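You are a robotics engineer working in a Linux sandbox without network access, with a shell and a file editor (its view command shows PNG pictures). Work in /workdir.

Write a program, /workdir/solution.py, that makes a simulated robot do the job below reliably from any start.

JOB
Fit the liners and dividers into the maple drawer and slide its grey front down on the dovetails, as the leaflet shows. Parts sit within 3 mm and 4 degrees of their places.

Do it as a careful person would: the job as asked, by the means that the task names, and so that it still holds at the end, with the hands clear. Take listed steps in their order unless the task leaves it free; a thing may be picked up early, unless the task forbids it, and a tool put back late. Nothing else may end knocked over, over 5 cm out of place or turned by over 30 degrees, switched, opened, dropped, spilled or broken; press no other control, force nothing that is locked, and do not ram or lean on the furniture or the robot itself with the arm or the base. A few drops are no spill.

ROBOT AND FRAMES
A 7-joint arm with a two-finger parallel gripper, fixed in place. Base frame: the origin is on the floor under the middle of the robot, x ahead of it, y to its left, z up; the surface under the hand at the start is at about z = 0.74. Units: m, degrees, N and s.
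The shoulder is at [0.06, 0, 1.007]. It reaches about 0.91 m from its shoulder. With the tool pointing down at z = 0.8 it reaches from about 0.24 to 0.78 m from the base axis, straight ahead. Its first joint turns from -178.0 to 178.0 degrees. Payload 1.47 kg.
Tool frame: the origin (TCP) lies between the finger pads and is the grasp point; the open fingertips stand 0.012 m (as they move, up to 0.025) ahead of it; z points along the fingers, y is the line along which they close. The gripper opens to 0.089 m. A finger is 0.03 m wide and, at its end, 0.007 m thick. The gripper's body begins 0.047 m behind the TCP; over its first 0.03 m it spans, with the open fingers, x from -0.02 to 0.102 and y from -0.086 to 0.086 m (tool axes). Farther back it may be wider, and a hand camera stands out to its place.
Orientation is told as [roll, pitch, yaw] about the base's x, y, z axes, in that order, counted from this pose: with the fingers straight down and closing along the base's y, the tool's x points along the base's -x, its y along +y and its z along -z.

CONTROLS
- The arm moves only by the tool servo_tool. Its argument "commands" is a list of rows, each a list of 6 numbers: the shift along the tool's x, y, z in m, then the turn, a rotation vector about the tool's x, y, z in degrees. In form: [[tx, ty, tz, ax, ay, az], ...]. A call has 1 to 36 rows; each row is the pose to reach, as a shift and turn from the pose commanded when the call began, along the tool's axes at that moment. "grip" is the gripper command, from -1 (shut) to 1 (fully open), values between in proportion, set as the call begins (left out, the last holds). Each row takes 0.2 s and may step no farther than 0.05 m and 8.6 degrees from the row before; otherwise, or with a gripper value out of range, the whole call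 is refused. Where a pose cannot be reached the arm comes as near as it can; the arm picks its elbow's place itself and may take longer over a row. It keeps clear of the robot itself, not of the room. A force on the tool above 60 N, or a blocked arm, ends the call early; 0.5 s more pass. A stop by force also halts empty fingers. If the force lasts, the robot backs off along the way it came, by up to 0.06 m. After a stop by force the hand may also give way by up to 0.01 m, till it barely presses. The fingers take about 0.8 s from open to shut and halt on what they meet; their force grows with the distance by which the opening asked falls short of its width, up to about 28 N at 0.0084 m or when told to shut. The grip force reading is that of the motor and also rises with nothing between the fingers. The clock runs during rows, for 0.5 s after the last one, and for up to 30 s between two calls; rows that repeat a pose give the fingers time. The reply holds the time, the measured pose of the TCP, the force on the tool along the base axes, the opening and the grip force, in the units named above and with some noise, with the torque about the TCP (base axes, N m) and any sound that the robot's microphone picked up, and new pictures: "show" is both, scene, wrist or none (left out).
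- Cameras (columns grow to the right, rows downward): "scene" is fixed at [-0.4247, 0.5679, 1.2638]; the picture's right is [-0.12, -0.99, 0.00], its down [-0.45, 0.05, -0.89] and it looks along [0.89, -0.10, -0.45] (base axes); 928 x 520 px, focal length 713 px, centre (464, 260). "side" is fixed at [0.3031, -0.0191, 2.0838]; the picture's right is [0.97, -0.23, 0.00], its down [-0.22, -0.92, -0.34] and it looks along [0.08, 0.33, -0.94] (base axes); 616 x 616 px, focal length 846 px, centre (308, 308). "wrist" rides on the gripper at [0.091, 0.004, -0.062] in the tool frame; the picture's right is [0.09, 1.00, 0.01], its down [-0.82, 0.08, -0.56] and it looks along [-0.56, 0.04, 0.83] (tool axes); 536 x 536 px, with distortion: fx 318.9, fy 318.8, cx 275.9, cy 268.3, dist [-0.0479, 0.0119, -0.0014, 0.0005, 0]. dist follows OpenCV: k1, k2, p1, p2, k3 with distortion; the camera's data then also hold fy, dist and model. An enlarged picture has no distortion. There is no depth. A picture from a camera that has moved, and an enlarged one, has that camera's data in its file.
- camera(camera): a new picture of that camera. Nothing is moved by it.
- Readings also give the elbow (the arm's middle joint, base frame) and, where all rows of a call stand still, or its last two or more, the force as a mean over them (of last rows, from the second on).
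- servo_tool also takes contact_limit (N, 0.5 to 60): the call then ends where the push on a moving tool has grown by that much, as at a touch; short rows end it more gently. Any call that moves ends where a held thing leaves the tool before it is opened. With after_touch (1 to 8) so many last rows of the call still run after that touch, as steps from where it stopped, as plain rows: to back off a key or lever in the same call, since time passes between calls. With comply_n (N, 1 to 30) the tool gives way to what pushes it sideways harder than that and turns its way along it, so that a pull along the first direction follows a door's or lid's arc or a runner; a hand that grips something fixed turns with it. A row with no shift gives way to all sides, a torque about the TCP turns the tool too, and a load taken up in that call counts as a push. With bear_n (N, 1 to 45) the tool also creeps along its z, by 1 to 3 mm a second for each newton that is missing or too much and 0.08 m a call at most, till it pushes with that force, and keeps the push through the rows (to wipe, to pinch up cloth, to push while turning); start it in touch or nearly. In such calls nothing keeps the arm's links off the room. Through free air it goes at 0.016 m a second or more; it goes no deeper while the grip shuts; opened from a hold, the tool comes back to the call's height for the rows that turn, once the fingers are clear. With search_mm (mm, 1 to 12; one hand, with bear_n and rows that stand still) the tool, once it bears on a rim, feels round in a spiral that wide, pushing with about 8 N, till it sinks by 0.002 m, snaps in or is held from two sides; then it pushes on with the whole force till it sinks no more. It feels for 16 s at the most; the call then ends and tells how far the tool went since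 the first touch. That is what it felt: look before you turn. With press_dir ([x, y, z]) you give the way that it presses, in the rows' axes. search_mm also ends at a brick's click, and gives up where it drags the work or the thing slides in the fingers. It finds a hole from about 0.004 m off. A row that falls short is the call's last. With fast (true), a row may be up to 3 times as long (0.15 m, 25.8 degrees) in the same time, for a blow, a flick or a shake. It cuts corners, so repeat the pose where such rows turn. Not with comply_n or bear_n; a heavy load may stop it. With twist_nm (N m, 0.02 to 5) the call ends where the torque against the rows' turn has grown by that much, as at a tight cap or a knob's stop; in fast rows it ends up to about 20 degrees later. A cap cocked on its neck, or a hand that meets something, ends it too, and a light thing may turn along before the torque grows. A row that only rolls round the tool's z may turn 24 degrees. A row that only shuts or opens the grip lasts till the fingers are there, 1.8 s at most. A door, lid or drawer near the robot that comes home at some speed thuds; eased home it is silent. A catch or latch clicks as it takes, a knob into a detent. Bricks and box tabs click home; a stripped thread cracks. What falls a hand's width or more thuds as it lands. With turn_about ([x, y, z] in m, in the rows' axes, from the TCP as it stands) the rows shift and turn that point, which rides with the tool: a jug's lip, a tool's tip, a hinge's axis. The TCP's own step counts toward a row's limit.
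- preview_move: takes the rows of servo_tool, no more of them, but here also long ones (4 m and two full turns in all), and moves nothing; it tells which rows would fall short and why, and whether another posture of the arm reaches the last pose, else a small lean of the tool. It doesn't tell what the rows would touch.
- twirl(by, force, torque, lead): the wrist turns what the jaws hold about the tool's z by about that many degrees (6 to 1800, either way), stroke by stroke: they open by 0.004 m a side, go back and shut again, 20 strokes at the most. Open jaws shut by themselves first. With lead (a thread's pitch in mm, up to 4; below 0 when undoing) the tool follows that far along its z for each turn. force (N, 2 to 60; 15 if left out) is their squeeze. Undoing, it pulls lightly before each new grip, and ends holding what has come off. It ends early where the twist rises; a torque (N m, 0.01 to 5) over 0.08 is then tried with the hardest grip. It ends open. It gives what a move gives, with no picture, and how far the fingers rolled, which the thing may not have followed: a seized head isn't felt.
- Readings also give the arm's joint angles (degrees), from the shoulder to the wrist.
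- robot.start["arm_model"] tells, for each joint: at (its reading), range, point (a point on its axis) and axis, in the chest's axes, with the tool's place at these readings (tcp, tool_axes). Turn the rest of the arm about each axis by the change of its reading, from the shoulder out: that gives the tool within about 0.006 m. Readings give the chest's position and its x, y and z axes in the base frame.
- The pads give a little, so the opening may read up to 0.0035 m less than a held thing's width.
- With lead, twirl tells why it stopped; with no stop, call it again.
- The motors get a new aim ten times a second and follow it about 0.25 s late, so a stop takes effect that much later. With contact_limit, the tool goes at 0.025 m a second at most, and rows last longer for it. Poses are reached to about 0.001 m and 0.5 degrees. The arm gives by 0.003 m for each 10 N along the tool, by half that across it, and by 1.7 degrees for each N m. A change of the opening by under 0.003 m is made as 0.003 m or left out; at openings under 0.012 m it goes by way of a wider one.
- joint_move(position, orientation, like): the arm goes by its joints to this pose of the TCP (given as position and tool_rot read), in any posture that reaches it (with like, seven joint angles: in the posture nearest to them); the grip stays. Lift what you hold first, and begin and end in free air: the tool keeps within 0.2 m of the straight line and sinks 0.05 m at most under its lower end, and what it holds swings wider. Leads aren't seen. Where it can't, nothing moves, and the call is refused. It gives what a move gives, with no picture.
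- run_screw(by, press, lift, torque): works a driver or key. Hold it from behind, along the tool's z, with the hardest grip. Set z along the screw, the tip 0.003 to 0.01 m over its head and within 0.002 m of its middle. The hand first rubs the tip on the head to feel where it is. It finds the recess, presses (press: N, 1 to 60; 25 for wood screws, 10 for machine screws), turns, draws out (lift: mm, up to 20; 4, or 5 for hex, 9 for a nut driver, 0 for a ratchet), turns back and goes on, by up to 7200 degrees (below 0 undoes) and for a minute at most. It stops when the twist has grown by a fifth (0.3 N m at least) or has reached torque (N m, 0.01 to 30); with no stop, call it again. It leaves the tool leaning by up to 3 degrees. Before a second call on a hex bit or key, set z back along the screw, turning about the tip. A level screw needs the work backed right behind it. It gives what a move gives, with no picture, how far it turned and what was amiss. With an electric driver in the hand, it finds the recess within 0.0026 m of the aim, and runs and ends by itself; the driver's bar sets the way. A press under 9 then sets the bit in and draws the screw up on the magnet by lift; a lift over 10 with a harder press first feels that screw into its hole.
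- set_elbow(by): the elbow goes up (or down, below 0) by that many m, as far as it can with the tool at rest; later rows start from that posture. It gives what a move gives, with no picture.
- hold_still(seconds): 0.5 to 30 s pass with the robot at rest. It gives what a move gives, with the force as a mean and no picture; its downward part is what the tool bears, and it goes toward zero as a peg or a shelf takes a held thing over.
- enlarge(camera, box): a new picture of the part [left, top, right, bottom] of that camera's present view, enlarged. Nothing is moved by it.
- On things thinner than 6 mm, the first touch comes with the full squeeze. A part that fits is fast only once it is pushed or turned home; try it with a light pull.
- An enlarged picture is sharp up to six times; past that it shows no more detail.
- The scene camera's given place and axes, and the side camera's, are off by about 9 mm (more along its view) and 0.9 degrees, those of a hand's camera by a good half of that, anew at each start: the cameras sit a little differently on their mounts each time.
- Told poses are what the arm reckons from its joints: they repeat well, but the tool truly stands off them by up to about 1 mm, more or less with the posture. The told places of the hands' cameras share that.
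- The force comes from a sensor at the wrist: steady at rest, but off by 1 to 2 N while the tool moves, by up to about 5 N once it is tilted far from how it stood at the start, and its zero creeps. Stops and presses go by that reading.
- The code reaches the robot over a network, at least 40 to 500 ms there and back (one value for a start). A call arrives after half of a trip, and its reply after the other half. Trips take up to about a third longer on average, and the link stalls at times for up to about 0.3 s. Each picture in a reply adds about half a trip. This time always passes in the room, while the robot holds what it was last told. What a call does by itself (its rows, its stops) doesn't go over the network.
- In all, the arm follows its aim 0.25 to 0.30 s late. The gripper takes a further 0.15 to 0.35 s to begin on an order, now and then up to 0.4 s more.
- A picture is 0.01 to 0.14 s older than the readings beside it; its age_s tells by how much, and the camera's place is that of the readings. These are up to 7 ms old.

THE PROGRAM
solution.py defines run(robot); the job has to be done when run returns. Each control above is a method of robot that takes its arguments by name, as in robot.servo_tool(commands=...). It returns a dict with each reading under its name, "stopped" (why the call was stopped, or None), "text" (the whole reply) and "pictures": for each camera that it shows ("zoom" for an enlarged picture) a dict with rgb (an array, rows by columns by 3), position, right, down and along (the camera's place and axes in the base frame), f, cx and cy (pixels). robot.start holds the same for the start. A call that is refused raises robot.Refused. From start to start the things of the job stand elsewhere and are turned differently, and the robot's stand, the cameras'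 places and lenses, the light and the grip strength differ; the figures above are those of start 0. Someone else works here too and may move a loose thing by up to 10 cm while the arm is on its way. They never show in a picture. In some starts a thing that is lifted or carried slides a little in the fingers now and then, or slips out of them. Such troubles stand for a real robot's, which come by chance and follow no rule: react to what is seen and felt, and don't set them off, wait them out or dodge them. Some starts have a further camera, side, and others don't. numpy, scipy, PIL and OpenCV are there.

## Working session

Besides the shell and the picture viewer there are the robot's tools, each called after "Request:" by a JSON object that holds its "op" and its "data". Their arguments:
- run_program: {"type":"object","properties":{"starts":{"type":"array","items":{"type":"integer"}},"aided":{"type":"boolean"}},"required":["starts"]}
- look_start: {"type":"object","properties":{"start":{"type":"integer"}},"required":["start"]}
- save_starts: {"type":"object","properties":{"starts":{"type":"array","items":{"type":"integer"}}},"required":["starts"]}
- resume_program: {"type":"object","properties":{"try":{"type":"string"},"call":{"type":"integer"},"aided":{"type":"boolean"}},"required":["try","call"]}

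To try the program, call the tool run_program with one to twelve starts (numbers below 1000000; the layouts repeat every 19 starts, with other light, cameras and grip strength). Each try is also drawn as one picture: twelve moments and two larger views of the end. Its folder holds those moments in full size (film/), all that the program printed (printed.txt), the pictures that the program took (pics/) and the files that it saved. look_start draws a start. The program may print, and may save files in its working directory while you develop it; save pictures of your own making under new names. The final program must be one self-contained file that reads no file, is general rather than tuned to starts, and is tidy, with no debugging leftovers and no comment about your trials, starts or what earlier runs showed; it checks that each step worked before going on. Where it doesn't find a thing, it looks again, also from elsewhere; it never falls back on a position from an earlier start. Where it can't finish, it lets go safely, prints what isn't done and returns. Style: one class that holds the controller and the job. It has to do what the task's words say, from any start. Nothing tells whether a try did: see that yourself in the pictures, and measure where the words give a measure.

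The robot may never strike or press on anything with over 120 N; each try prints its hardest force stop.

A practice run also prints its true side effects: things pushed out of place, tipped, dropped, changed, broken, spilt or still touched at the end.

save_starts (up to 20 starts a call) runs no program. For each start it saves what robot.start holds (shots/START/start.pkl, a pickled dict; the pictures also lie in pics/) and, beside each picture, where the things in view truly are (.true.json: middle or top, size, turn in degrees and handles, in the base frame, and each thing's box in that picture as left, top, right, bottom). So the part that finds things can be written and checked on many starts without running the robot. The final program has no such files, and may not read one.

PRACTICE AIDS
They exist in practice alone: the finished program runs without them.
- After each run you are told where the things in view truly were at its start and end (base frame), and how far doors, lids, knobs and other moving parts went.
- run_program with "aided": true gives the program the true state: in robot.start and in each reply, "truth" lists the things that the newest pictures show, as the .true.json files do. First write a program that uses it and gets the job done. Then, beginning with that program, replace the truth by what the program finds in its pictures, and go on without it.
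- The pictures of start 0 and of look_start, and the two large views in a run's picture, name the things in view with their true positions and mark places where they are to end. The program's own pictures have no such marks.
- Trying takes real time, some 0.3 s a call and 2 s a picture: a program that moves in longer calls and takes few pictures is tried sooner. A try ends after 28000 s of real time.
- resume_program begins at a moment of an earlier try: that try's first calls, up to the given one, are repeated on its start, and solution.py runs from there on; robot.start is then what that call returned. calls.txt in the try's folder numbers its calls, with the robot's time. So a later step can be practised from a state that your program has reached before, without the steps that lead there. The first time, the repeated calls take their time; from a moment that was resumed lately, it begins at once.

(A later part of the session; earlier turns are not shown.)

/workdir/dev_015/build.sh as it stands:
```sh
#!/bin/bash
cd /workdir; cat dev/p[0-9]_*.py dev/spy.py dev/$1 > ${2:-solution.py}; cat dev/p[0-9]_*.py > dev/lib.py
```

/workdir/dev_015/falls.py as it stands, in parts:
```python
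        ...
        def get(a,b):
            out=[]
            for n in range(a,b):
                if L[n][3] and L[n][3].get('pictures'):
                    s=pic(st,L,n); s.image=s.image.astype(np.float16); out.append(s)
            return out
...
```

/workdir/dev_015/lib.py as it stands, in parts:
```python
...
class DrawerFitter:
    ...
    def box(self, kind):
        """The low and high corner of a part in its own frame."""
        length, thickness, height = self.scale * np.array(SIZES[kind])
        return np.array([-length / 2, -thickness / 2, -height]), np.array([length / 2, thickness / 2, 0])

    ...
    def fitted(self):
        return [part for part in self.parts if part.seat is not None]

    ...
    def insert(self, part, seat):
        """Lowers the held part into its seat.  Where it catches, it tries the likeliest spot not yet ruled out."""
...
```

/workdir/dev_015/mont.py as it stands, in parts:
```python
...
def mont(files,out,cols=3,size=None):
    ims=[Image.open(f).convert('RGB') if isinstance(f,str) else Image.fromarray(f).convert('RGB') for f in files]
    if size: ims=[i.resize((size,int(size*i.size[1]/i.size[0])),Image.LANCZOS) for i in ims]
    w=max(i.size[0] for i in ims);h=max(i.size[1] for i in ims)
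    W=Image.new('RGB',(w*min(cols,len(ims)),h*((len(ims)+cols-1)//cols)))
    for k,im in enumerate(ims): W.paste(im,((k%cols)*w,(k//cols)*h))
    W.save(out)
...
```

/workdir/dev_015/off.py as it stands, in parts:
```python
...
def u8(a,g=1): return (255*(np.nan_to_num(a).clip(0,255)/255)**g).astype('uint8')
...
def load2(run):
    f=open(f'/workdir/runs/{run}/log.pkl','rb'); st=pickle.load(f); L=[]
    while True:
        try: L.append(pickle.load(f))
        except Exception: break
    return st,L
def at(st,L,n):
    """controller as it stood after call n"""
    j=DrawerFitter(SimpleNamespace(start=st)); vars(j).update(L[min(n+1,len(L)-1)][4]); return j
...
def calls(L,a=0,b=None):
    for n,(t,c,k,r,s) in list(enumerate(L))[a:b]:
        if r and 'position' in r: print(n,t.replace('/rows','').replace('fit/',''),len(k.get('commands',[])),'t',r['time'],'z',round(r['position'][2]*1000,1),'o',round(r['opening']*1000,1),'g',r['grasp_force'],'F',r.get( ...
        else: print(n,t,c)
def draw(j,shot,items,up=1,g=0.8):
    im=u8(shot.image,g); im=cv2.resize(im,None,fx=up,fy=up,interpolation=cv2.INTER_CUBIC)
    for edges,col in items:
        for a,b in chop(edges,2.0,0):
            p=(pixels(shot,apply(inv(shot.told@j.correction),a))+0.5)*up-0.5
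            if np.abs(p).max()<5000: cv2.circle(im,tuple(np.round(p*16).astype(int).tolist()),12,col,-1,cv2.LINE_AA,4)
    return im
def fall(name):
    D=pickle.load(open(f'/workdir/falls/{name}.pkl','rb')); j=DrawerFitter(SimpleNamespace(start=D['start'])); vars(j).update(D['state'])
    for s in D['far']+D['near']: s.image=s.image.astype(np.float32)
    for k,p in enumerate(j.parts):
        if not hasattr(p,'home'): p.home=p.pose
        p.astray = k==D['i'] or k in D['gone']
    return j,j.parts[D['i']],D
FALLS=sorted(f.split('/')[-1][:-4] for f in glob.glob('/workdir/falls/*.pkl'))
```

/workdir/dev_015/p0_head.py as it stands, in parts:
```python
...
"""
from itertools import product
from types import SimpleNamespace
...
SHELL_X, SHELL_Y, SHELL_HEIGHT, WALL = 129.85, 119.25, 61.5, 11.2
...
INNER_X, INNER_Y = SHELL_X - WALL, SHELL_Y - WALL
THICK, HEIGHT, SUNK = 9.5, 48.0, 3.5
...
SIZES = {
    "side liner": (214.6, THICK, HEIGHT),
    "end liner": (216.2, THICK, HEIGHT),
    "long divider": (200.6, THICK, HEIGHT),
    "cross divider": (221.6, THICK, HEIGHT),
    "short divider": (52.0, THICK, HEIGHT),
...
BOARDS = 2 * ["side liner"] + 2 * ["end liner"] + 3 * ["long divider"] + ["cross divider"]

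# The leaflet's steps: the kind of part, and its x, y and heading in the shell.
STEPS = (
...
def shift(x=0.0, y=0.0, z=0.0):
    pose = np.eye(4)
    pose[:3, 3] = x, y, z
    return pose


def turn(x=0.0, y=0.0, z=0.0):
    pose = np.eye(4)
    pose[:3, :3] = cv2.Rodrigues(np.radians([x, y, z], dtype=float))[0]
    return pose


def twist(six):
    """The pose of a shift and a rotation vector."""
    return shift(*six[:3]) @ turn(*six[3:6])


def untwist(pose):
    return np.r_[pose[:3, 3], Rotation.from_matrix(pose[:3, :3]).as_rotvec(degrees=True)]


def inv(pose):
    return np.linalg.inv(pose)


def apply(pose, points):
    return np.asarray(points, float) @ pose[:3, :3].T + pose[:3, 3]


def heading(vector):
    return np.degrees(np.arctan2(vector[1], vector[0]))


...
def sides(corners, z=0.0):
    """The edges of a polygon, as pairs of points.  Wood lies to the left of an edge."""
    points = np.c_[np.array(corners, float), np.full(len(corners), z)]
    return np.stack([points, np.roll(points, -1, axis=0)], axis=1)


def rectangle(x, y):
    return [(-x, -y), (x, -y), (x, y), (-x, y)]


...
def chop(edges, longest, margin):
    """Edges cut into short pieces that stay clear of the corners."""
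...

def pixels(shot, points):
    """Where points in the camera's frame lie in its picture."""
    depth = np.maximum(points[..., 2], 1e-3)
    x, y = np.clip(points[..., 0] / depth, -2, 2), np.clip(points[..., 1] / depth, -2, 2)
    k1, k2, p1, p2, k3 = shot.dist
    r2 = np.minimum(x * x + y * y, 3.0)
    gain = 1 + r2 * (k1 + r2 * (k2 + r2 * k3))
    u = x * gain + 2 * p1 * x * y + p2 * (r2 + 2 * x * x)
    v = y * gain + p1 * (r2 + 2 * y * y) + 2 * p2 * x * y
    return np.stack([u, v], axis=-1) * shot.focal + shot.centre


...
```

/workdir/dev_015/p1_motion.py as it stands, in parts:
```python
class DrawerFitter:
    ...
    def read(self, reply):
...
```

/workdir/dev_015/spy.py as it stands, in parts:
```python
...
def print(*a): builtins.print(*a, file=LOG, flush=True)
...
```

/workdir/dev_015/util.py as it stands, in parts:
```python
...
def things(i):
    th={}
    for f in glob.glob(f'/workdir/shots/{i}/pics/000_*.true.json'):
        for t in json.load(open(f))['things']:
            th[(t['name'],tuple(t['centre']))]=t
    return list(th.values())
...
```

```bash
cd /workdir; cat dev/inhand.py; python3 - <<'E'
import sys; sys.path.insert(0,'dev')
from off import *
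st,L=load2('015_start22')
ns=[n for n,l in enumerate(L) if 'square_up' in l[0]]
calls(L,ns[0]-8,ns[0]+25)
print(L[ns[0]+14][3]['text'])
E
```

```text
import sys; sys.path.insert(0,'/workdir/dev')
from off import *
for r in sorted(glob.glob('/workdir/runs/'+sys.argv[1]+'*')):
    st,L=load2(r.split('/')[-1]); print(r.split('/')[-1])
    for n,(t,c,k,rep,s) in enumerate(L):
        if rep and rep.get('pictures') and 'position' in rep and 'insert' in t and s['held'] is not None:
            j=at(st,L,n); P=j.tool@j.held
            T=min(rep['truth'],key=lambda u:np.linalg.norm(np.array(u['centre'])*1000-apply(P,[0,0,-30])))
            if not any(w in T['name'] for w in sys.argv[2:]): continue
            c=np.array([0,-13.6,-50.6])*j.scale if 'front' in T['name'] else np.array([0,0,-24*j.scale])
            print('  ',n,T['name'],'err',apply(inv(P),np.array(T['centre'])*1000)-c,'yaw',round(wrap(2*(T['yaw']-heading(P[:3,0])))/2,1),'tilt',T['tilt'],'lean',round(np.degrees(np.arccos(-j.tool[2,2]))))
259 pick/sight/travel/swing 0 t 630.6 z 937.9 o 15.8 g 0.1 F [-0.3, 0.3, -0.6]  
260 pick/sight/travel/move 5 t 632.4 z 846.1 o 15.8 g 0.0 F [-0.3, 0.4, -0.2]  
261 pick/sight/snap 2 t 633.6 z 846.4 o 15.8 g 0.1 F [-0.32, 0.41, -0.16]  
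262 pick/move 4 t 635.3 z 832.3 o 15.8 g 0.0 F [0.3, -0.1, 0.3]  
263 pick/feel 3 t 636.7 z 832.4 o 15.8 g 0.0 F [0.15, -0.28, 0.16]  
264 pick/lower/move 16 t 640.7 z 786.2 o 15.8 g 0.1 F [0.1, 0.0, 0.2]  
265 pick/clasp 4 t 642.7 z 786.4 o 9.7 g 20.9 F [0.15, -0.09, 0.37]  
266 pick/move 16 t 646.6 z 841.4 o 9.7 g 20.5 F [0.3, 0.1, -0.7]  
267 insert/square_up/travel/rise/move 5 t 648.4 z 938.0 o 9.7 g 20.6 F [0.2, -0.3, -0.2]  
268 insert/square_up/travel/swing 0 t 651.0 z 937.0 o 9.7 g 21.0 F [0.2, -0.3, -0.5]  
269 insert/square_up/travel/move 4 t 653.4 z 870.9 o 9.7 g 20.8 F [0.2, -0.3, -0.6]  
270 insert/square_up/feel 3 t 654.7 z 870.9 o 9.7 g 20.8 F [0.24, -0.22, -0.53]  
271 insert/square_up/lower/move 26 t 660.7 z 838.2 o 9.7 g 21.4 F [0.1, 0.6, 0.1] stopped in row 26: the force on the tool changed by as much as was asked; the commanded po 
272 insert/square_up/lower/feel 3 t 662.1 z 838.3 o 9.7 g 20.5 F [0.16, 0.18, 0.04]  
273 insert/square_up/lower/feel 3 t 664.3 z 838.0 o 9.7 g 20.9 F [-0.11, 0.21, 1.73]  
274 insert/square_up/lower/feel 3 t 665.6 z 838.0 o 9.7 g 21.2 F [-0.29, 0.07, 2.95]  
275 insert/square_up/lower/feel 3 t 667.0 z 837.9 o 9.7 g 20.9 F [-0.84, -0.64, 4.93]  
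276 insert/square_up/lower/move 3 t 668.4 z 837.9 o 9.7 g 20.9 F [-2.1, -0.7, 10.5]  
277 insert/square_up/move 3 t 669.8 z 866.4 o 9.7 g 21.4 F [0.0, -0.4, -0.2]  
278 insert/move 2 t 671.7 z 866.3 o 9.7 g 20.6 F [0.1, -0.1, -0.1]  
279 insert/align/snap 2 t 672.9 z 866.2 o 9.7 g 20.6 F [0.11, 0.04, -0.19]  
280 insert/feel 3 t 674.5 z 865.0 o 9.7 g 20.8 F [0.15, -0.53, -0.34]  
281 insert/lower/move 31 t 681.4 z 846.5 o 9.7 g 21.3 F [0.6, -0.1, -0.1]  
282 insert/lower/move 26 t 685.9 z 837.4 o 9.7 g 20.7 F [0.3, -0.2, 0.4] stopped in row 18: the force on the tool changed by as much as was asked; the commanded po 
283 insert 4 t 687.5 z 840.9 o 9.7 g 20.5 F [0.8, -0.4, -0.3]  
284 insert/lower/move 16 t 689.9 z 837.5 o 9.7 g 20.6 F [0.2, -0.2, 0.6] stopped in row 8: the force on the tool changed by as much as was asked; the commanded pos 
285 insert 4 t 691.5 z 840.3 o 9.7 g 20.8 F [-0.1, -0.4, -0.5]  
286 insert/lower/move 16 t 693.8 z 837.4 o 9.7 g 21.1 F [0.2, -0.6, 0.7] stopped in row 8: the force on the tool changed by as much as was asked; the commanded pos 
287 insert 4 t 695.5 z 840.4 o 9.7 g 21.0 F [0.2, -0.4, -0.2]  
288 insert/lower/move 16 t 697.8 z 837.4 o 9.7 g 21.2 F [0.4, -0.1, 0.2] stopped in row 8: the force on the tool changed by as much as was asked; the commanded pos 
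289 insert/lower/feel 3 t 699.2 z 837.4 o 9.7 g 20.2 F [0.27, -0.12, 0.01]  
290 insert/lower/feel 3 t 700.6 z 837.1 o 9.7 g 21.3 F [0.2, -0.03, 1.24]  
291 insert 4 t 702.2 z 840.1 o 9.7 g 20.2 F [0.4, -0.2, -0.3]  
time: 681.4
position: [0.3532, 0.3032, 0.8465]
tool_rot: [0.0, -0.7, -80.8]
contact_force: [0.6, -0.1, -0.1]
ft_torque: [0.02, 0.1, 0.02]
opening: 0.0097
grasp_force: 21.3
joint angles: [40.1, 1.9, 6.1, 136.5, -1.2, 42.0, -52.1]
elbow: [0.1038, 0.0439, 1.2981]
joints allow a turn about the tool's z of: [220.0, -120.0]
chest position: [0.0001, 0.0, 1.0069]
chest axes: [[1.0, 0.0, 0.0], [0.0, 1.0, 0.0], [0.0, 0.0, 1.0]]
```

```bash
cd /workdir; python3 - <<'E'
import sys; sys.path.insert(0,'dev')
from off import *
st,L=load2('015_start22')
for n in range(262,290):
    j=at(st,L,n); print(n,L[n][0].replace('fit/',''),untwist(inv(j.aim)@j.tool), j.joints)
print(L[271][3]['text']); print(L[276][3]['text']); print(L[277][3]['text'])
E
```

```text
262 pick/move/rows [ 0.07  0.13 -0.73  0.    0.1  -0.25] [  2.2  14.3   1.3 123.   -0.4  42.6 -11.6]
263 pick/feel/rows [ 0.07  0.13 -0.83  0.    0.2  -0.25] [  2.2  14.3   1.3 123.   -0.4  42.6 -11.6]
264 pick/lower/move/rows [ 0.    0.01  0.37  0.    0.2  -0.25] [  5.6  19.9  -2.1 124.2   1.3  35.8 -12.9]
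265 pick/clasp/rows [ 0.1   0.03  0.17  0.    0.2  -0.25] [  5.6  19.8  -2.1 124.2   1.3  35.8 -12.9]
266 pick/move/rows [ 0.48  0.16 -0.    0.    0.2  -0.25] [  5.6  13.4  -2.2 122.5   0.8  43.9 -12.5]
267 insert/square_up/travel/rise/move/rows [ 0.1   0.06 -0.55  0.    0.2  -0.25] [  5.6   5.2  -2.2 115.7   0.3  58.9 -12.1]
268 insert/square_up/travel/swing [-0.71  0.47  0.45  0.2  -0.1   0.02] [ 40.   -4.4   4.1 127.    0.4  57.7 -55.3]
269 insert/square_up/travel/move/rows [ 0.14  0.82 -0.21  0.1   0.    0.02] [ 39.7   1.3   4.6 132.4  -0.1  46.4 -54.9]
270 insert/square_up/feel/rows [ 0.05  0.8  -0.21  0.1   0.    0.02] [ 39.7   1.3   4.6 132.4  -0.1  46.4 -54.9]
271 insert/square_up/lower/move/rows [ 2.    0.61  0.    0.   -0.8   0.02] [ 39.9   5.4   4.8 133.7  -1.8  41.4 -53.1]
272 insert/square_up/lower/feel/rows [ 2.    0.61 -0.5   0.   -0.8   0.02] [ 39.9   5.4   4.8 133.7  -1.7  41.4 -53.2]
273 insert/square_up/lower/feel/rows [ 2.08  0.73 -0.6  -0.1  -0.9   0.02] [ 40.    5.5   4.9 133.7  -1.9  41.4 -53. ]
274 insert/square_up/lower/feel/rows [ 2.08  0.73 -1.   -0.1  -0.9   0.02] [ 40.    5.5   4.9 133.6  -1.9  41.4 -53. ]
275 insert/square_up/lower/feel/rows [ 2.17  0.84 -1.3  -0.1  -0.9   0.12] [ 39.9   5.5   4.9 133.6  -1.9  41.4 -53. ]
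276 insert/square_up/lower/move/rows [ 2.14  1.04 -4.21 -0.1  -0.9   0.12] [ 39.9   5.5   4.9 133.6  -1.9  41.3 -52.9]
277 insert/square_up/move/rows [ 2.15  0.33  0.29  0.   -0.7   0.02] [ 39.6   2.1   5.2 132.3  -1.1  46.  -53.6]
278 insert/move/rows [ 2.14 -0.11  0.39 -0.1  -0.7   0.02] [ 40.8   0.6   6.5 134.1  -0.9  45.7 -51.2]
279 insert/align/snap/rows [ 2.14 -0.11  0.49  0.   -0.7   0.02] [ 40.8   0.6   6.5 134.1  -0.9  45.7 -51.2]
280 insert/feel/rows [ 2.5   0.65 -0.31 -0.1  -0.7   0.04] [ 40.2  -0.2   6.  135.3  -0.8  45.3 -52.4]
281 insert/lower/move/rows [ 1.9  -0.05  0.19  0.   -0.7   0.04] [ 40.1   1.9   6.1 136.5  -1.2  42.  -52.1]
282 insert/lower/move/rows [ 2.29  0.72 -0.01  0.   -0.7   0.04] [ 40.    3.1   6.1 136.8  -1.4  40.5 -52. ]
283 insert/rows [ 2.12  0.27 -0.65 -0.1  -0.7   0.07] [ 40.    2.6   6.1 136.7  -1.3  41.1 -52. ]
284 insert/lower/move/rows [ 2.16  0.68  0.01  0.   -0.6   0.07] [ 40.    3.1   6.2 136.9  -1.3  40.4 -52. ]
285 insert/rows [ 2.28  0.59 -0.   -0.1  -0.7   0.06] [ 40.    2.7   6.2 136.7  -1.4  41.  -51.9]
286 insert/lower/move/rows [ 2.53  0.32  0.   -0.1  -0.6   0.06] [ 40.    3.1   6.2 136.8  -1.3  40.4 -52. ]
287 insert/rows [ 2.16  0.4  -0.2  -0.1  -0.7   0.05] [ 40.    2.7   6.2 136.7  -1.4  41.  -51.9]
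288 insert/lower/move/rows [ 2.47  0.35 -0.01 -0.1  -0.7   0.05] [ 39.9   3.    6.3 136.9  -1.4  40.5 -51.9]
289 insert/lower/feel/rows [ 2.57  0.37 -0.41 -0.1  -0.7   0.05] [ 39.9   3.1   6.3 136.8  -1.4  40.5 -51.9]
time: 660.7
position: [0.3715, 0.3061, 0.8382]
tool_rot: [0.0, -0.8, -80.8]
contact_force: [0.1, 0.6, 0.1]
ft_torque: [-0.05, 0.03, 0.0]
opening: 0.0097
grasp_force: 21.4
joint angles: [39.9, 5.4, 4.8, 133.7, -1.8, 41.4, -53.1]
elbow: [0.118, 0.054, 1.2938]
joints allow a turn about the tool's z of: [230.0, -120.0]
chest position: [0.0001, 0.0, 1.0069]
chest axes: [[1.0, 0.0, 0.0], [0.0, 1.0, 0.0], [0.0, 0.0, 1.0]]
stopped in row 26: the force on the tool changed by as much as was asked; the commanded pose now lies on the row's line, as far along as the tool got
time: 668.4
position: [0.3719, 0.3063, 0.8379]
tool_rot: [0.1, -0.9, -80.9]
contact_force: [-2.1, -0.7, 10.5]
ft_torque: [-0.49, 0.02, -0.13]
opening: 0.0097
grasp_force: 20.9
joint angles: [39.9, 5.5, 4.9, 133.6, -1.9, 41.3, -52.9]
elbow: [0.1188, 0.055, 1.294]
joints allow a turn about the tool's z of: [230.0, -120.0]
chest position: [-0.0001, -0.0001, 1.0069]
chest axes: [[1.0, 0.0, 0.0002], [0.0, 1.0, 0.0001], [-0.0002, -0.0001, 1.0]]
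time: 669.8
position: [0.3712, 0.3062, 0.8664]
tool_rot: [0.0, -0.7, -80.8]
contact_force: [0.0, -0.4, -0.2]
ft_torque: [0.06, 0.0, 0.01]
opening: 0.0097
grasp_force: 21.4
joint angles: [39.6, 2.1, 5.2, 132.3, -1.1, 46.0, -53.6]
elbow: [0.1061, 0.044, 1.2981]
joints allow a turn about the tool's z of: [230.0, -120.0]
chest position: [0.0001, 0.0, 1.0069]
chest axes: [[1.0, 0.0, 0.0], [0.0, 1.0, 0.0], [0.0, 0.0, 1.0]]
```

```bash
cd /workdir; cat dev/mont.py; cat dev/falls.py; python3 - <<'E'
import sys; sys.path.insert(0,'dev')
from off import *
ims=[]
for f in FALLS:
    j,p,D=fall(f); t=D['truth']
    c=np.array(t['centre'])*1000
    print(f,p.kind,'bench',apply(inv(j.bench),c).round(),'yaw',t['yaw'],'tilt',t.get('tilt'),len(D['far']),len(D['near']),'gone',D['gone'],'fitted',len(j.fitted()))
    if 'liner' in p.kind and len(ims)<6: ims.append(u8(D['far'][1].image))
print(t)
cv2.imwrite('/tmp/a.png',np.vstack([np.hstack(ims[:3]),np.hstack((ims+ims)[3:6])])[...,::-1])
E
```

```text
import sys
from PIL import Image
def mont(files,out,cols=3,size=None):
    ims=[Image.open(f).convert('RGB') if isinstance(f,str) else Image.fromarray(f).convert('RGB') for f in files]
    if size: ims=[i.resize((size,int(size*i.size[1]/i.size[0])),Image.LANCZOS) for i in ims]
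    w=max(i.size[0] for i in ims);h=max(i.size[1] for i in ims)
    W=Image.new('RGB',(w*min(cols,len(ims)),h*((len(ims)+cols-1)//cols)))
    for k,im in enumerate(ims): W.paste(im,((k%cols)*w,(k//cols)*h))
    W.save(out)
if __name__=='__main__':
    mont(sys.argv[4:],sys.argv[1],int(sys.argv[2]),int(sys.argv[3]) or None)
import sys,re,ast,os; sys.path.insert(0,'/workdir/dev')
from off import *
os.makedirs('/workdir/falls',exist_ok=True)
for f in sorted(glob.glob('/workdir/runs/'+sys.argv[1]+'*/log.txt')):
    R=[l for l in open(f) if l.startswith('RECORD')]
    if not R: continue
    run=f.split('/')[-2]; st,L=load2(run); gone=[]
    for k,l in enumerate(R):
        i,n0,n1,n2=map(int,l.split()[1:5]); T=ast.literal_eval(l[l.index('{'):])
        def get(a,b):
            out=[]
            for n in range(a,b):
                if L[n][3] and L[n][3].get('pictures'):
                    s=pic(st,L,n); s.image=s.image.astype(np.float16); out.append(s)
            return out
        j=at(st,L,n0); s0=dict(st); s0['pictures']={'wrist':st['pictures']['wrist']}
        pickle.dump(dict(start=s0,state=L[n0+1][4],i=i,truth=T,far=get(n0,n1),near=get(n1,n2),gone=list(gone)),open(f'/workdir/falls/{run[:3]}_{run[9:]}_{k}.pkl','wb'))
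        gone.append(i)
    del L
013_21_0 short divider bench [  25. -354.  -23.] yaw 11.0 tilt 0 6 8 gone [] fitted 9
013_24_0 long divider bench [   3. -142.  -28.] yaw 6.0 tilt 25 6 8 gone [] fitted 5
014_19_0 long divider bench [-27. -39. -14.] yaw 45.0 tilt 90 6 8 gone [] fitted 6
014_19_1 cross divider bench [-25.  94.   2.] yaw -125.0 tilt 55 6 8 gone [6] fitted 6
014_19_2 short divider bench [  25. -413.  -50.] yaw 37.0 tilt 90 6 8 gone [6, 3] fitted 6
014_22_0 long divider bench [-30. -57.  19.] yaw -172.0 tilt 3 6 8 gone [] fitted 4
014_22_1 cross divider bench [ -18. -208.  -22.] yaw -148.0 tilt 49 6 8 gone [7] fitted 4
014_22_2 short divider bench [ 228. -241.  -49.] yaw -96.0 tilt 90 6 8 gone [7, 2] fitted 4
014_25_0 short divider bench [  23. -280.  -43.] yaw 26.0 tilt 90 6 8 gone [] fitted 9
014_26_0 side liner bench [-33. 167. -32.] yaw -11.0 tilt 139 6 8 gone [] fitted 0
014_27_0 long divider bench [ -15. -241.  -27.] yaw 32.0 tilt 90 6 8 gone [] fitted 6
014_27_1 cross divider bench [ -39. -284.  -23.] yaw 31.0 tilt 78 6 8 gone [5] fitted 6
014_27_2 short divider bench [-107.  -17.  -20.] yaw 49.0 tilt 0 6 8 gone [5, 3] fitted 6
014_28_0 cross divider bench [-74.   1.  20.] yaw -94.0 tilt 4 6 8 gone [] fitted 7
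014_28_1 short divider bench [ 365. -307.  -48.] yaw 107.0 tilt 90 6 6 gone [1] fitted 7
014_30_0 long divider bench [  6. 160. -26.] yaw 43.0 tilt 90 6 8 gone [] fitted 6
014_30_1 cross divider bench [  1. 205. -20.] yaw -151.0 tilt 80 6 8 gone [6] fitted 6
014_30_2 short divider bench [ 118. -347.  -34.] yaw 50.0 tilt 66 6 8 gone [6, 2] fitted 6
014_35_0 long divider bench [  7. 175. -30.] yaw 167.0 tilt 0 6 8 gone [] fitted 4
014_35_1 cross divider bench [  9. 299.  -8.] yaw 167.0 tilt 0 6 8 gone [4] fitted 4
014_35_2 short divider bench [ 132. -254.  -47.] yaw 34.0 tilt 82 6 8 gone [4, 3] fitted 4
014_36_0 long divider bench [ -17. -101.   11.] yaw 30.0 tilt 100 6 8 gone [] fitted 5
014_36_1 cross divider bench [-10. 151. -36.] yaw -134.0 tilt 90 6 8 gone [7] fitted 5
014_36_2 short divider bench [ 218. -175.  -46.] yaw -49.0 tilt 91 6 8 gone [7, 0] fitted 5
014_37_0 side liner bench [  9. 234. -23.] yaw -12.0 tilt 0 6 8 gone [] fitted 0
014_8_0 short divider bench [ -63. -288.  -42.] yaw 35.0 tilt 90 6 8 gone [] fitted 10
014_9_0 short divider bench [-22.  29. -20.] yaw 87.0 tilt 0 6 8 gone [] fitted 10
{'name': 'short divider', 'centre': [0.451, 0.064, 0.77], 'size': [0.053, 0.01, 0.049], 'yaw': 87.0, 'tilt': 0, 'foot_top_z': [0.745, 0.794]}Traceback (most recent call last):
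  File "<stdin>", line 10, in <module>
    return _nx.concatenate(arrs, 0, dtype=dtype, casting=casting)
           ~~~~~~~~~~~~~~~^^^^^^^^^^^^^^^^^^^^^^^^^^^^^^^^^^^^^^^
ValueError: all the input array dimensions except for the concatenation axis must match exactly, but along dimension 1, the array at index 0 has size 1072 and the array at index 1 has size 536
```

View /tmp/a.png

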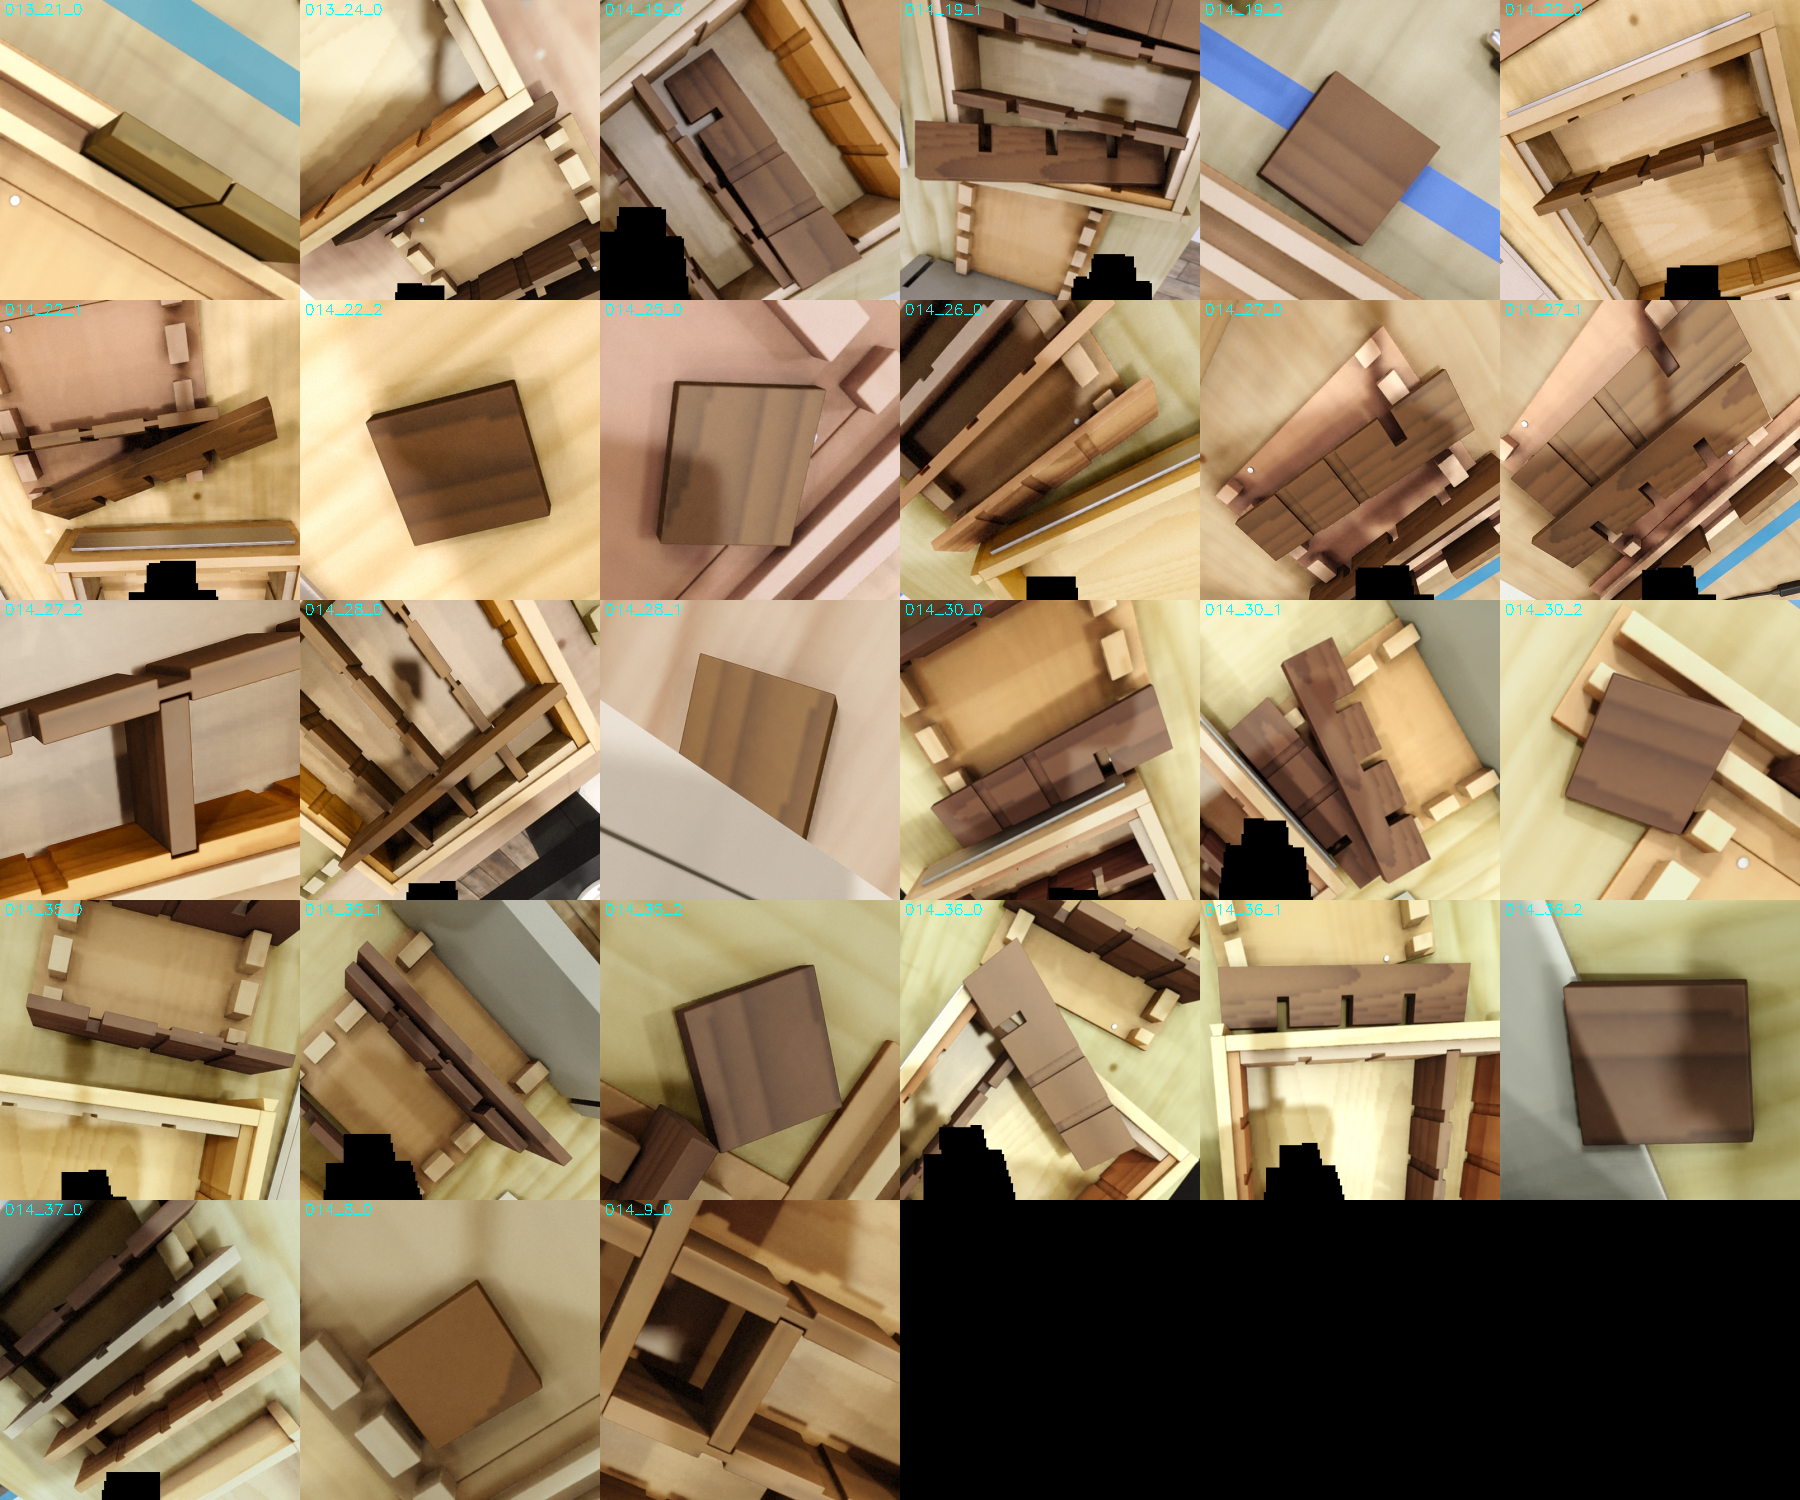

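```bash
cd /workdir; cat > dev/p5_stray.py <<'E'

    # Finding a part that has gone astray

    def place(self, part):
        return part.pose if part.seat is None else self.shell @ part.seat

    def cells(self, points):
        """Where points lie on a height map."""
        return (points[..., :2] - self.bench[:2, 3]) / MAP_CELL + MAP_SIZE / 2

    def above(self, heights, points):
        """How far points lie above a height map."""
        x, y = np.moveaxis((self.cells(points) + 0.5).astype(int).clip(0, MAP_SIZE - 1), -1, 0)
        return points[..., 2] - heights[y, x]

    def slot(self, part):
        """The frame on the floor of a part's slot, in the middle of its rack."""
        mates = [(inv(part.home) @ other.home)[:2, 3] for other in self.parts if other.kind in BOARDS]
        middle = np.median([x for x, _ in sorted(mates, key=lambda mate: abs(mate[1]))[:4]])
        return part.home @ shift(middle, 0, self.box(part.kind)[0][2])

    def relief(self):
        """A height map of the table, the shell, the racks and the parts whose places are known."""
        blocks = [(self.shell, block) for block in SHELL_BLOCKS]
        for part in self.parts:
            slot = self.slot(part)
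            blocks += [(slot, block) for block in RACK_BLOCKS.get(part.kind, RACK_BLOCKS["board"])]
            if not part.astray:
                blocks.append((self.place(part), (0, SIZES[part.kind][0] / 2, 0, SIZES[part.kind][1] / 2, 0)))
        tops = [apply(frame, self.scale * np.array([(x0, y0, z), (x1, y0, z), (x1, y1, z), (x0, y1, z)]) * mirror)
                for frame, (x0, x1, y0, y1, z) in blocks for mirror in product((1, -1), (1, -1), (1,))]
        heights = np.full((MAP_SIZE, MAP_SIZE), self.shell[2, 3] - SHELL_HEIGHT * self.scale, np.float32)
        for top in sorted(tops, key=lambda top: top[0, 2]):
            cv2.fillConvexPoly(heights, np.round(self.cells(top)).astype(np.int32), top[0, 2])
        return heights

    def sketch(self, shot, heights):
        """Adds to a shot its straight edges, their distance maps by direction, and the lowest heights in sight."""
        shot.camera = shot.told @ self.correction
        shot.valid = cv2.erode(np.isfinite(shot.image[..., 0]).astype(np.uint8), np.ones((7, 7)), borderValue=0) > 0
        layers = (255 * (np.nan_to_num(shot.image) / 255) ** 0.6).astype(np.uint8)
        detector = cv2.createLineSegmentDetector(cv2.LSD_REFINE_STD, 0.8, 0.8, 0.8)
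        found = [detector.detect(np.ascontiguousarray(layers[..., k]))[0] for k in (0, 2)]
        ends = np.concatenate([np.empty((0, 1, 4))] + [lines for lines in found if lines is not None]).reshape(-1, 2, 2)
        (x, y), along = ends.mean(axis=1).astype(int).T, ends[:, 1] - ends[:, 0]
        length = np.linalg.norm(along, axis=1) * shot.valid[y, x]
        pixel = (shot.camera[2, 3] - self.shell[2, 3]) / shot.focal[0]
        blank = np.ones((DIRECTIONS, *shot.valid.shape), np.uint8)
        for (a, b), angle in zip(np.round(ends[length > 7]).astype(int), heading(along[length > 7].T)):
            for k in (0, 1):
                cv2.line(blank[int(angle % 180 * DIRECTIONS / 180 + k) % DIRECTIONS], a.tolist(), b.tolist(), 0)
        shot.gaps = np.array([pixel * cv2.distanceTransform(layer, cv2.DIST_L2, 3).clip(0, 99) for layer in blank], np.float16)
        rays = self.rays(shot, ends[np.argsort(-length)[:300]]) @ shot.camera[:3, :3].T
        shot.lines = rays

    @staticmethod
    def rays(shot, spots):
        """The rays, in the camera's frame, through spots of its picture."""
        flat = ((spots - shot.centre) / shot.focal).reshape(-1, 1, 2)
        flat = cv2.undistortPoints(flat, np.eye(3), shot.dist).reshape(spots.shape)
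        return np.concatenate([flat, np.ones_like(flat[..., :1])], axis=-1)

    def support(self, shots, pieces, blur, facing=None):
        """The share of the pieces of edge that the sketched shots show, for each set of pieces."""
        total, count, middle = 0.0, 0.0, pieces.mean(axis=-2)
        for shot in shots:
            ends = pixels(shot, apply(inv(shot.camera), pieces))
            x, y = np.moveaxis((ends.mean(axis=-2) + 0.5).astype(int).clip(0, shot.size - 1), -1, 0)
            angle = heading(np.moveaxis(ends[..., 1, :] - ends[..., 0, :], -1, 0))
            gaps = shot.gaps[np.round(angle * DIRECTIONS / 180).astype(int) % DIRECTIONS, y, x].astype(np.float32)
            seen = shot.valid[y, x] & (self.above(shot.horizon, middle) > 0)
            if facing is not None:
                seen &= facing(shot.camera[:3, 3])
            total = total + (seen / (1 + (gaps / blur) ** 2)).mean(axis=-1)
            count = count + seen.mean(axis=-1)
        return total / (count + 0.1 * len(shots))

    def horizon(self, heights, eye):
        """The map of the lowest heights that can be seen from a place and are clear of known things."""
        heights = cv2.dilate(heights, np.ones((3, 3))) + 2
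        lowest = heights
        for share in np.arange(0.01, 0.3, 0.01):
            matrix = np.c_[(1 - share) * np.eye(2), share * self.cells(eye)]
            nearer = cv2.warpAffine(heights, matrix, heights.shape, flags=cv2.WARP_INVERSE_MAP)
            lowest = np.maximum(lowest, (nearer - share * eye[2]) / (1 - share))
        return lowest.astype(np.float32)

    def strange_lines(self, shots, longest):
        """Straight edges in space that belong to nothing known, the clearest first."""
        lines = []
        for a, b in combinations(shots, 2):
            eye, normals = a.camera[:3, 3], np.cross(b.lines[:, 0], b.lines[:, 1])
            depth = (normals @ (b.camera[:3, 3] - eye)) / (a.lines @ normals.T + 1e-12)
            ends = eye + np.moveaxis(depth, 2, 0)[..., None] * a.lines
            length = np.linalg.norm(ends[:, :, 1] - ends[:, :, 0], axis=-1)
            sight = ends.mean(axis=2) - b.camera[:3, 3]
            between = (np.cross(b.lines[:, :1], sight) * np.cross(sight, b.lines[:, 1:])).sum(axis=-1) > 0
            low = (np.abs(ends[..., 2] - self.shell[2, 3]) < SHELL_HEIGHT + 5).all(axis=-1)
            lines.append(ends[between & low & (length > 20) & (length < longest + 5)])
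        lines = np.concatenate(lines)
        points = lines[:, :1] + np.linspace(0, 1, 7)[:, None] * (lines[:, 1:] - lines[:, :1])
        scores = self.support(shots, np.stack([points[:, :-1], points[:, 1:]], axis=2), 1.0)
        scores *= np.linalg.norm(lines[:, 1] - lines[:, 0], axis=1) ** 0.15
        return lines[best_apart(scores, lines.mean(axis=1), 6, 60)]

    def rate(self, shots, heights, kind, poses, blur):
        """How well the shots bear out each of these poses of a part's middle."""
        half = self.scale * np.array(SIZES[kind]) / 2
        pieces = wire_frame(kind) * self.scale
        middle = pieces.mean(axis=1)
        outward = np.sign(middle) * (np.abs(middle) > half - 0.01)
        turns, places = poses[:, :3, :3], poses[:, None, :3, 3]

        def facing(eye):
            return (((eye - places) @ turns - middle) * outward > 0).any(axis=-1)

        placed = (pieces.reshape(-1, 3) @ turns.transpose(0, 2, 1) + places).reshape(len(poses), -1, 2, 3)
        clear = self.above(heights, placed.mean(axis=2))
        return self.support(shots, placed, blur, facing) - 2 * (clear < -3).mean(axis=1)

    def polish(self, shots, heights, kind, pose, blurs):
        """Improves a pose of a part's middle by trial.  Gives its rating and the pose."""
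        rng = np.random.default_rng(0)
        length = SIZES[kind][0]
        for blur in blurs:
            steps = rng.normal(size=(150, 6)) * (rng.random((150, 6)) < 0.5) * rng.random((150, 1))
            steps *= blur * np.array([length / 25, 1, 1, 3, 100 / length, 100 / length])
            poses = pose @ np.array([np.eye(4)] + [twist(step) for step in steps])
            scores = self.rate(shots, heights, kind, poses, blur)
            pose = poses[scores.argmax()]
        return scores.max(), pose

    def spot(self, shots, kind):
        """The likeliest poses of a stray part's middle, with their ratings, the best first."""
        heights = self.relief()
        for shot in shots:
            self.sketch(shot, heights)
            shot.horizon = self.horizon(heights, shot.camera[:3, 3])
        heights = cv2.erode(heights, np.ones((5, 5)))
        x, y, z = self.scale * np.array(SIZES[kind]) / 2
        rolls = np.array([turn(x=roll) @ shift(0, side, z) for roll in range(0, 360, 6) for side in (y, -y)])
        guesses = []
        for a, b in self.strange_lines(shots, 2 * x):
            length = np.linalg.norm(b - a)
            frame = shift(*(a + b) / 2) @ turn(z=heading(b - a)) @ turn(y=np.degrees(np.arcsin((a - b)[2] / length)))
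            poses = np.concatenate([frame @ shift(share * (x - length / 2)) @ rolls for share in (-1, 0, 1)])
            scores = self.rate(shots, heights, kind, poses, 2.0)
            guesses.append((scores.max(), poses[scores.argmax()]))
        guesses.sort(key=lambda guess: -guess[0])
        guesses = [self.polish(shots, heights, kind, pose, np.geomspace(3, 1, 8)) for _, pose in guesses[:10]]
        return sorted(guesses, key=lambda guess: -guess[0])
E
python3 - <<'E'
import re
p='/workdir/dev/p0_head.py'; s=open(p).read()
s=s.replace("from itertools import product","from functools import cache\nfrom itertools import combinations, product")
s=s.replace('''# The leaflet's steps''','''# The shell and the racks as blocks that are mirrored in x and y: from and to x, from and to y, top.
SHELL_BLOCKS = ((0, SHELL_X, 0, SHELL_Y, -HEIGHT - SUNK), (INNER_X, SHELL_X, 0, SHELL_Y, 0),
                (0, SHELL_X, INNER_Y, SHELL_Y, 0), (SHELL_X, SHELL_X + 4, 0, 100, -22))
RACK_BLOCKS = {
    "board": ((0, 96, 0, 19.5, 0), (69.5, 84.5, 6, 19.5, 17)),
    "short divider": ((0, 160, 0, 30, 0), (0, 160, 6, 16, 16)),
    "front": ((0, 96, 0, 30, 0), (69.5, 84.5, 10, 23, 17)),
}
MAP_SIZE, MAP_CELL, DIRECTIONS = 800, 1.5, 18

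# The leaflet's steps''')
s=s.replace('''def pixels(shot''','''@cache
def wire_frame(kind):
    """Pieces of a part's edges, about its middle."""
    x, y, z = np.array(SIZES[kind]) / 2
    edges = [((-x, v * y, w * z), (x, v * y, w * z)) for v, w in product((1, -1), repeat=2)]
    ends = np.concatenate([sides(rectangle(y, z), end)[..., [2, 0, 1]] for end in (x, -x)])
    return np.concatenate([chop(np.array(edges), x / 5 + 8, 0), chop(ends, 16, 0)])


def best_apart(scores, places, gap, count):
    """The indices of the best scores whose places lie a gap apart."""
    order, chosen = np.argsort(-scores), []
    while len(order) and len(chosen) < count:
        chosen.append(order[0])
        order = order[np.linalg.norm(places[order] - places[order[0]], axis=1) > gap]
    return chosen


def pixels(shot''')
open(p,'w').write(s)
E
dev/build.sh tail_a.py /tmp/x.py
cat > dev/t_spot.py <<'E'
import sys; sys.path.insert(0,'/workdir/dev')
from off import *
for f in FALLS[int(sys.argv[2])::2]:
    j,p,D=fall(f); t=D['truth']; c=np.array(t['centre'])*1000; t0=time.time()
    S=D['far'] if sys.argv[1]=='far' else D['near'][1::2]
    G=j.spot(S,p.kind)
    err=[np.linalg.norm(g[1][:3,3]-c) for g in G]
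    good=[(round(g[0],2),round(e,1),round(np.degrees(np.arccos(abs(g[1][2,2]))))) for g,e in zip(G,err) if e<6]; bad=[(round(g[0],2),round(e)) for g,e in zip(G,err) if e>=6]
    print(f,p.kind[:5],len(D['gone']),'tilt',t['tilt'],'OK ' if err[0]<6 else 'BAD','good',np.array(good[:1]),len(good),'bad',np.array(bad[:1]),'%.1fs'%(time.time()-t0),flush=True)
E
export OMP_NUM_THREADS=1; (python3 dev/t_spot.py far 0 > /tmp/o0 2>&1 & python3 dev/t_spot.py far 1 > /tmp/o1 2>&1; wait); sort /tmp/o0 /tmp/o1
```

```text
013_21_0 short 0 tilt 0 BAD good [] 0 bad [[  0.42 290.  ]] 4.7s
013_24_0 long  0 tilt 25 OK  good [[ 0.65  1.3  24.  ]] 4 bad [[  0.47 216.  ]] 6.0s
014_19_0 long  0 tilt 90 OK  good [[ 0.63  2.3  87.  ]] 4 bad [[  0.53 245.  ]] 5.7s
014_19_1 cross 1 tilt 55 BAD good [] 0 bad [[  0.53 206.  ]] 5.5s
014_19_2 short 2 tilt 90 BAD good [] 0 bad [[  0.49 392.  ]] 4.2s
014_22_0 long  0 tilt 3 BAD good [] 0 bad [[  0.65 292.  ]] 5.7s
014_22_1 cross 1 tilt 49 BAD good [[ 0.47  1.5  52.  ]] 1 bad [[  0.49 164.  ]] 5.6s
014_22_2 short 2 tilt 90 OK  good [[ 0.51  3.6  77.  ]] 1 bad [[  0.49 234.  ]] 4.5s
014_25_0 short 0 tilt 90 BAD good [] 0 bad [[  0.52 310.  ]] 4.6s
014_26_0 side  0 tilt 139 BAD good [[ 0.49  0.9  41.  ]] 1 bad [[ 0.61 65.  ]] 6.1s
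014_27_0 long  0 tilt 90 BAD good [] 0 bad [[  0.43 253.  ]] 5.7s
014_27_1 cross 1 tilt 78 OK  good [[ 0.66  2.8  79.  ]] 8 bad [[  0.48 289.  ]] 5.4s
014_27_2 short 2 tilt 0 BAD good [] 0 bad [[  0.58 259.  ]] 4.3s
014_28_0 cross 0 tilt 4 BAD good [] 0 bad [[  0.52 331.  ]] 5.5s
014_28_1 short 1 tilt 90 BAD good [] 0 bad [[  0.45 290.  ]] 4.3s
014_30_0 long  0 tilt 90 BAD good [] 0 bad [[  0.53 144.  ]] 5.5s
014_30_1 cross 1 tilt 80 OK  good [[ 0.6  2.6 80. ]] 1 bad [[  0.48 216.  ]] 5.6s
014_30_2 short 2 tilt 66 OK  good [[ 0.51  3.4  67.  ]] 2 bad [[  0.47 238.  ]] 4.5s
014_35_0 long  0 tilt 0 BAD good [] 0 bad [[  0.52 180.  ]] 5.6s
014_35_1 cross 1 tilt 0 OK  good [[0.68 3.1  0.  ]] 4 bad [[  0.47 401.  ]] 5.6s
014_35_2 short 2 tilt 82 BAD good [] 0 bad [[  0.44 219.  ]] 4.3s
014_36_0 long  0 tilt 100 OK  good [[ 0.56  1.7  83.  ]] 1 bad [[  0.53 251.  ]] 5.6s
014_36_1 cross 1 tilt 90 BAD good [] 0 bad [[  0.48 223.  ]] 5.7s
014_36_2 short 2 tilt 91 BAD good [] 0 bad [[  0.47 283.  ]] 4.3s
014_37_0 side  0 tilt 0 OK  good [[0.57 1.2  1.  ]] 1 bad [[  0.47 297.  ]] 5.9s
014_8_0 short 0 tilt 90 BAD good [[ 0.46  2.7  85.  ]] 1 bad [[  0.54 326.  ]] 4.3s
014_9_0 short 0 tilt 0 BAD good [] 0 bad [[  0.53 106.  ]] 4.2s
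```

```bash
cd /workdir; cat > dev/v_spot.py <<'E'
import sys; sys.path.insert(0,'/workdir/dev')
from off import *
ims=[]
for f in sys.argv[2:]:
    j,p,D=fall(f); t=D['truth']; c=np.array(t['centre'])*1000
    S=D['far'] if sys.argv[1]=='far' else D['near'][1::2]
    G=j.spot(S,p.kind); Ls=j.strange_lines(S,j.scale*SIZES[p.kind][0])
    s=S[1]
    im=draw(j,s,[(Ls,(0,0,255))]+[(apply(g[1],wire_frame(p.kind)*j.scale),(255,0,0)) for g in G[:3]],1.25)
    e=u8(s.image,0.8); e[s.gaps.min(0)==0]=(255,0,255)
    ims+=[im,cv2.resize(e,im.shape[1::-1])]
mont(ims,'/tmp/a.png',2)
E
python3 dev/v_spot.py far 014_27_0 014_25_0
```

```text
(no output)
```

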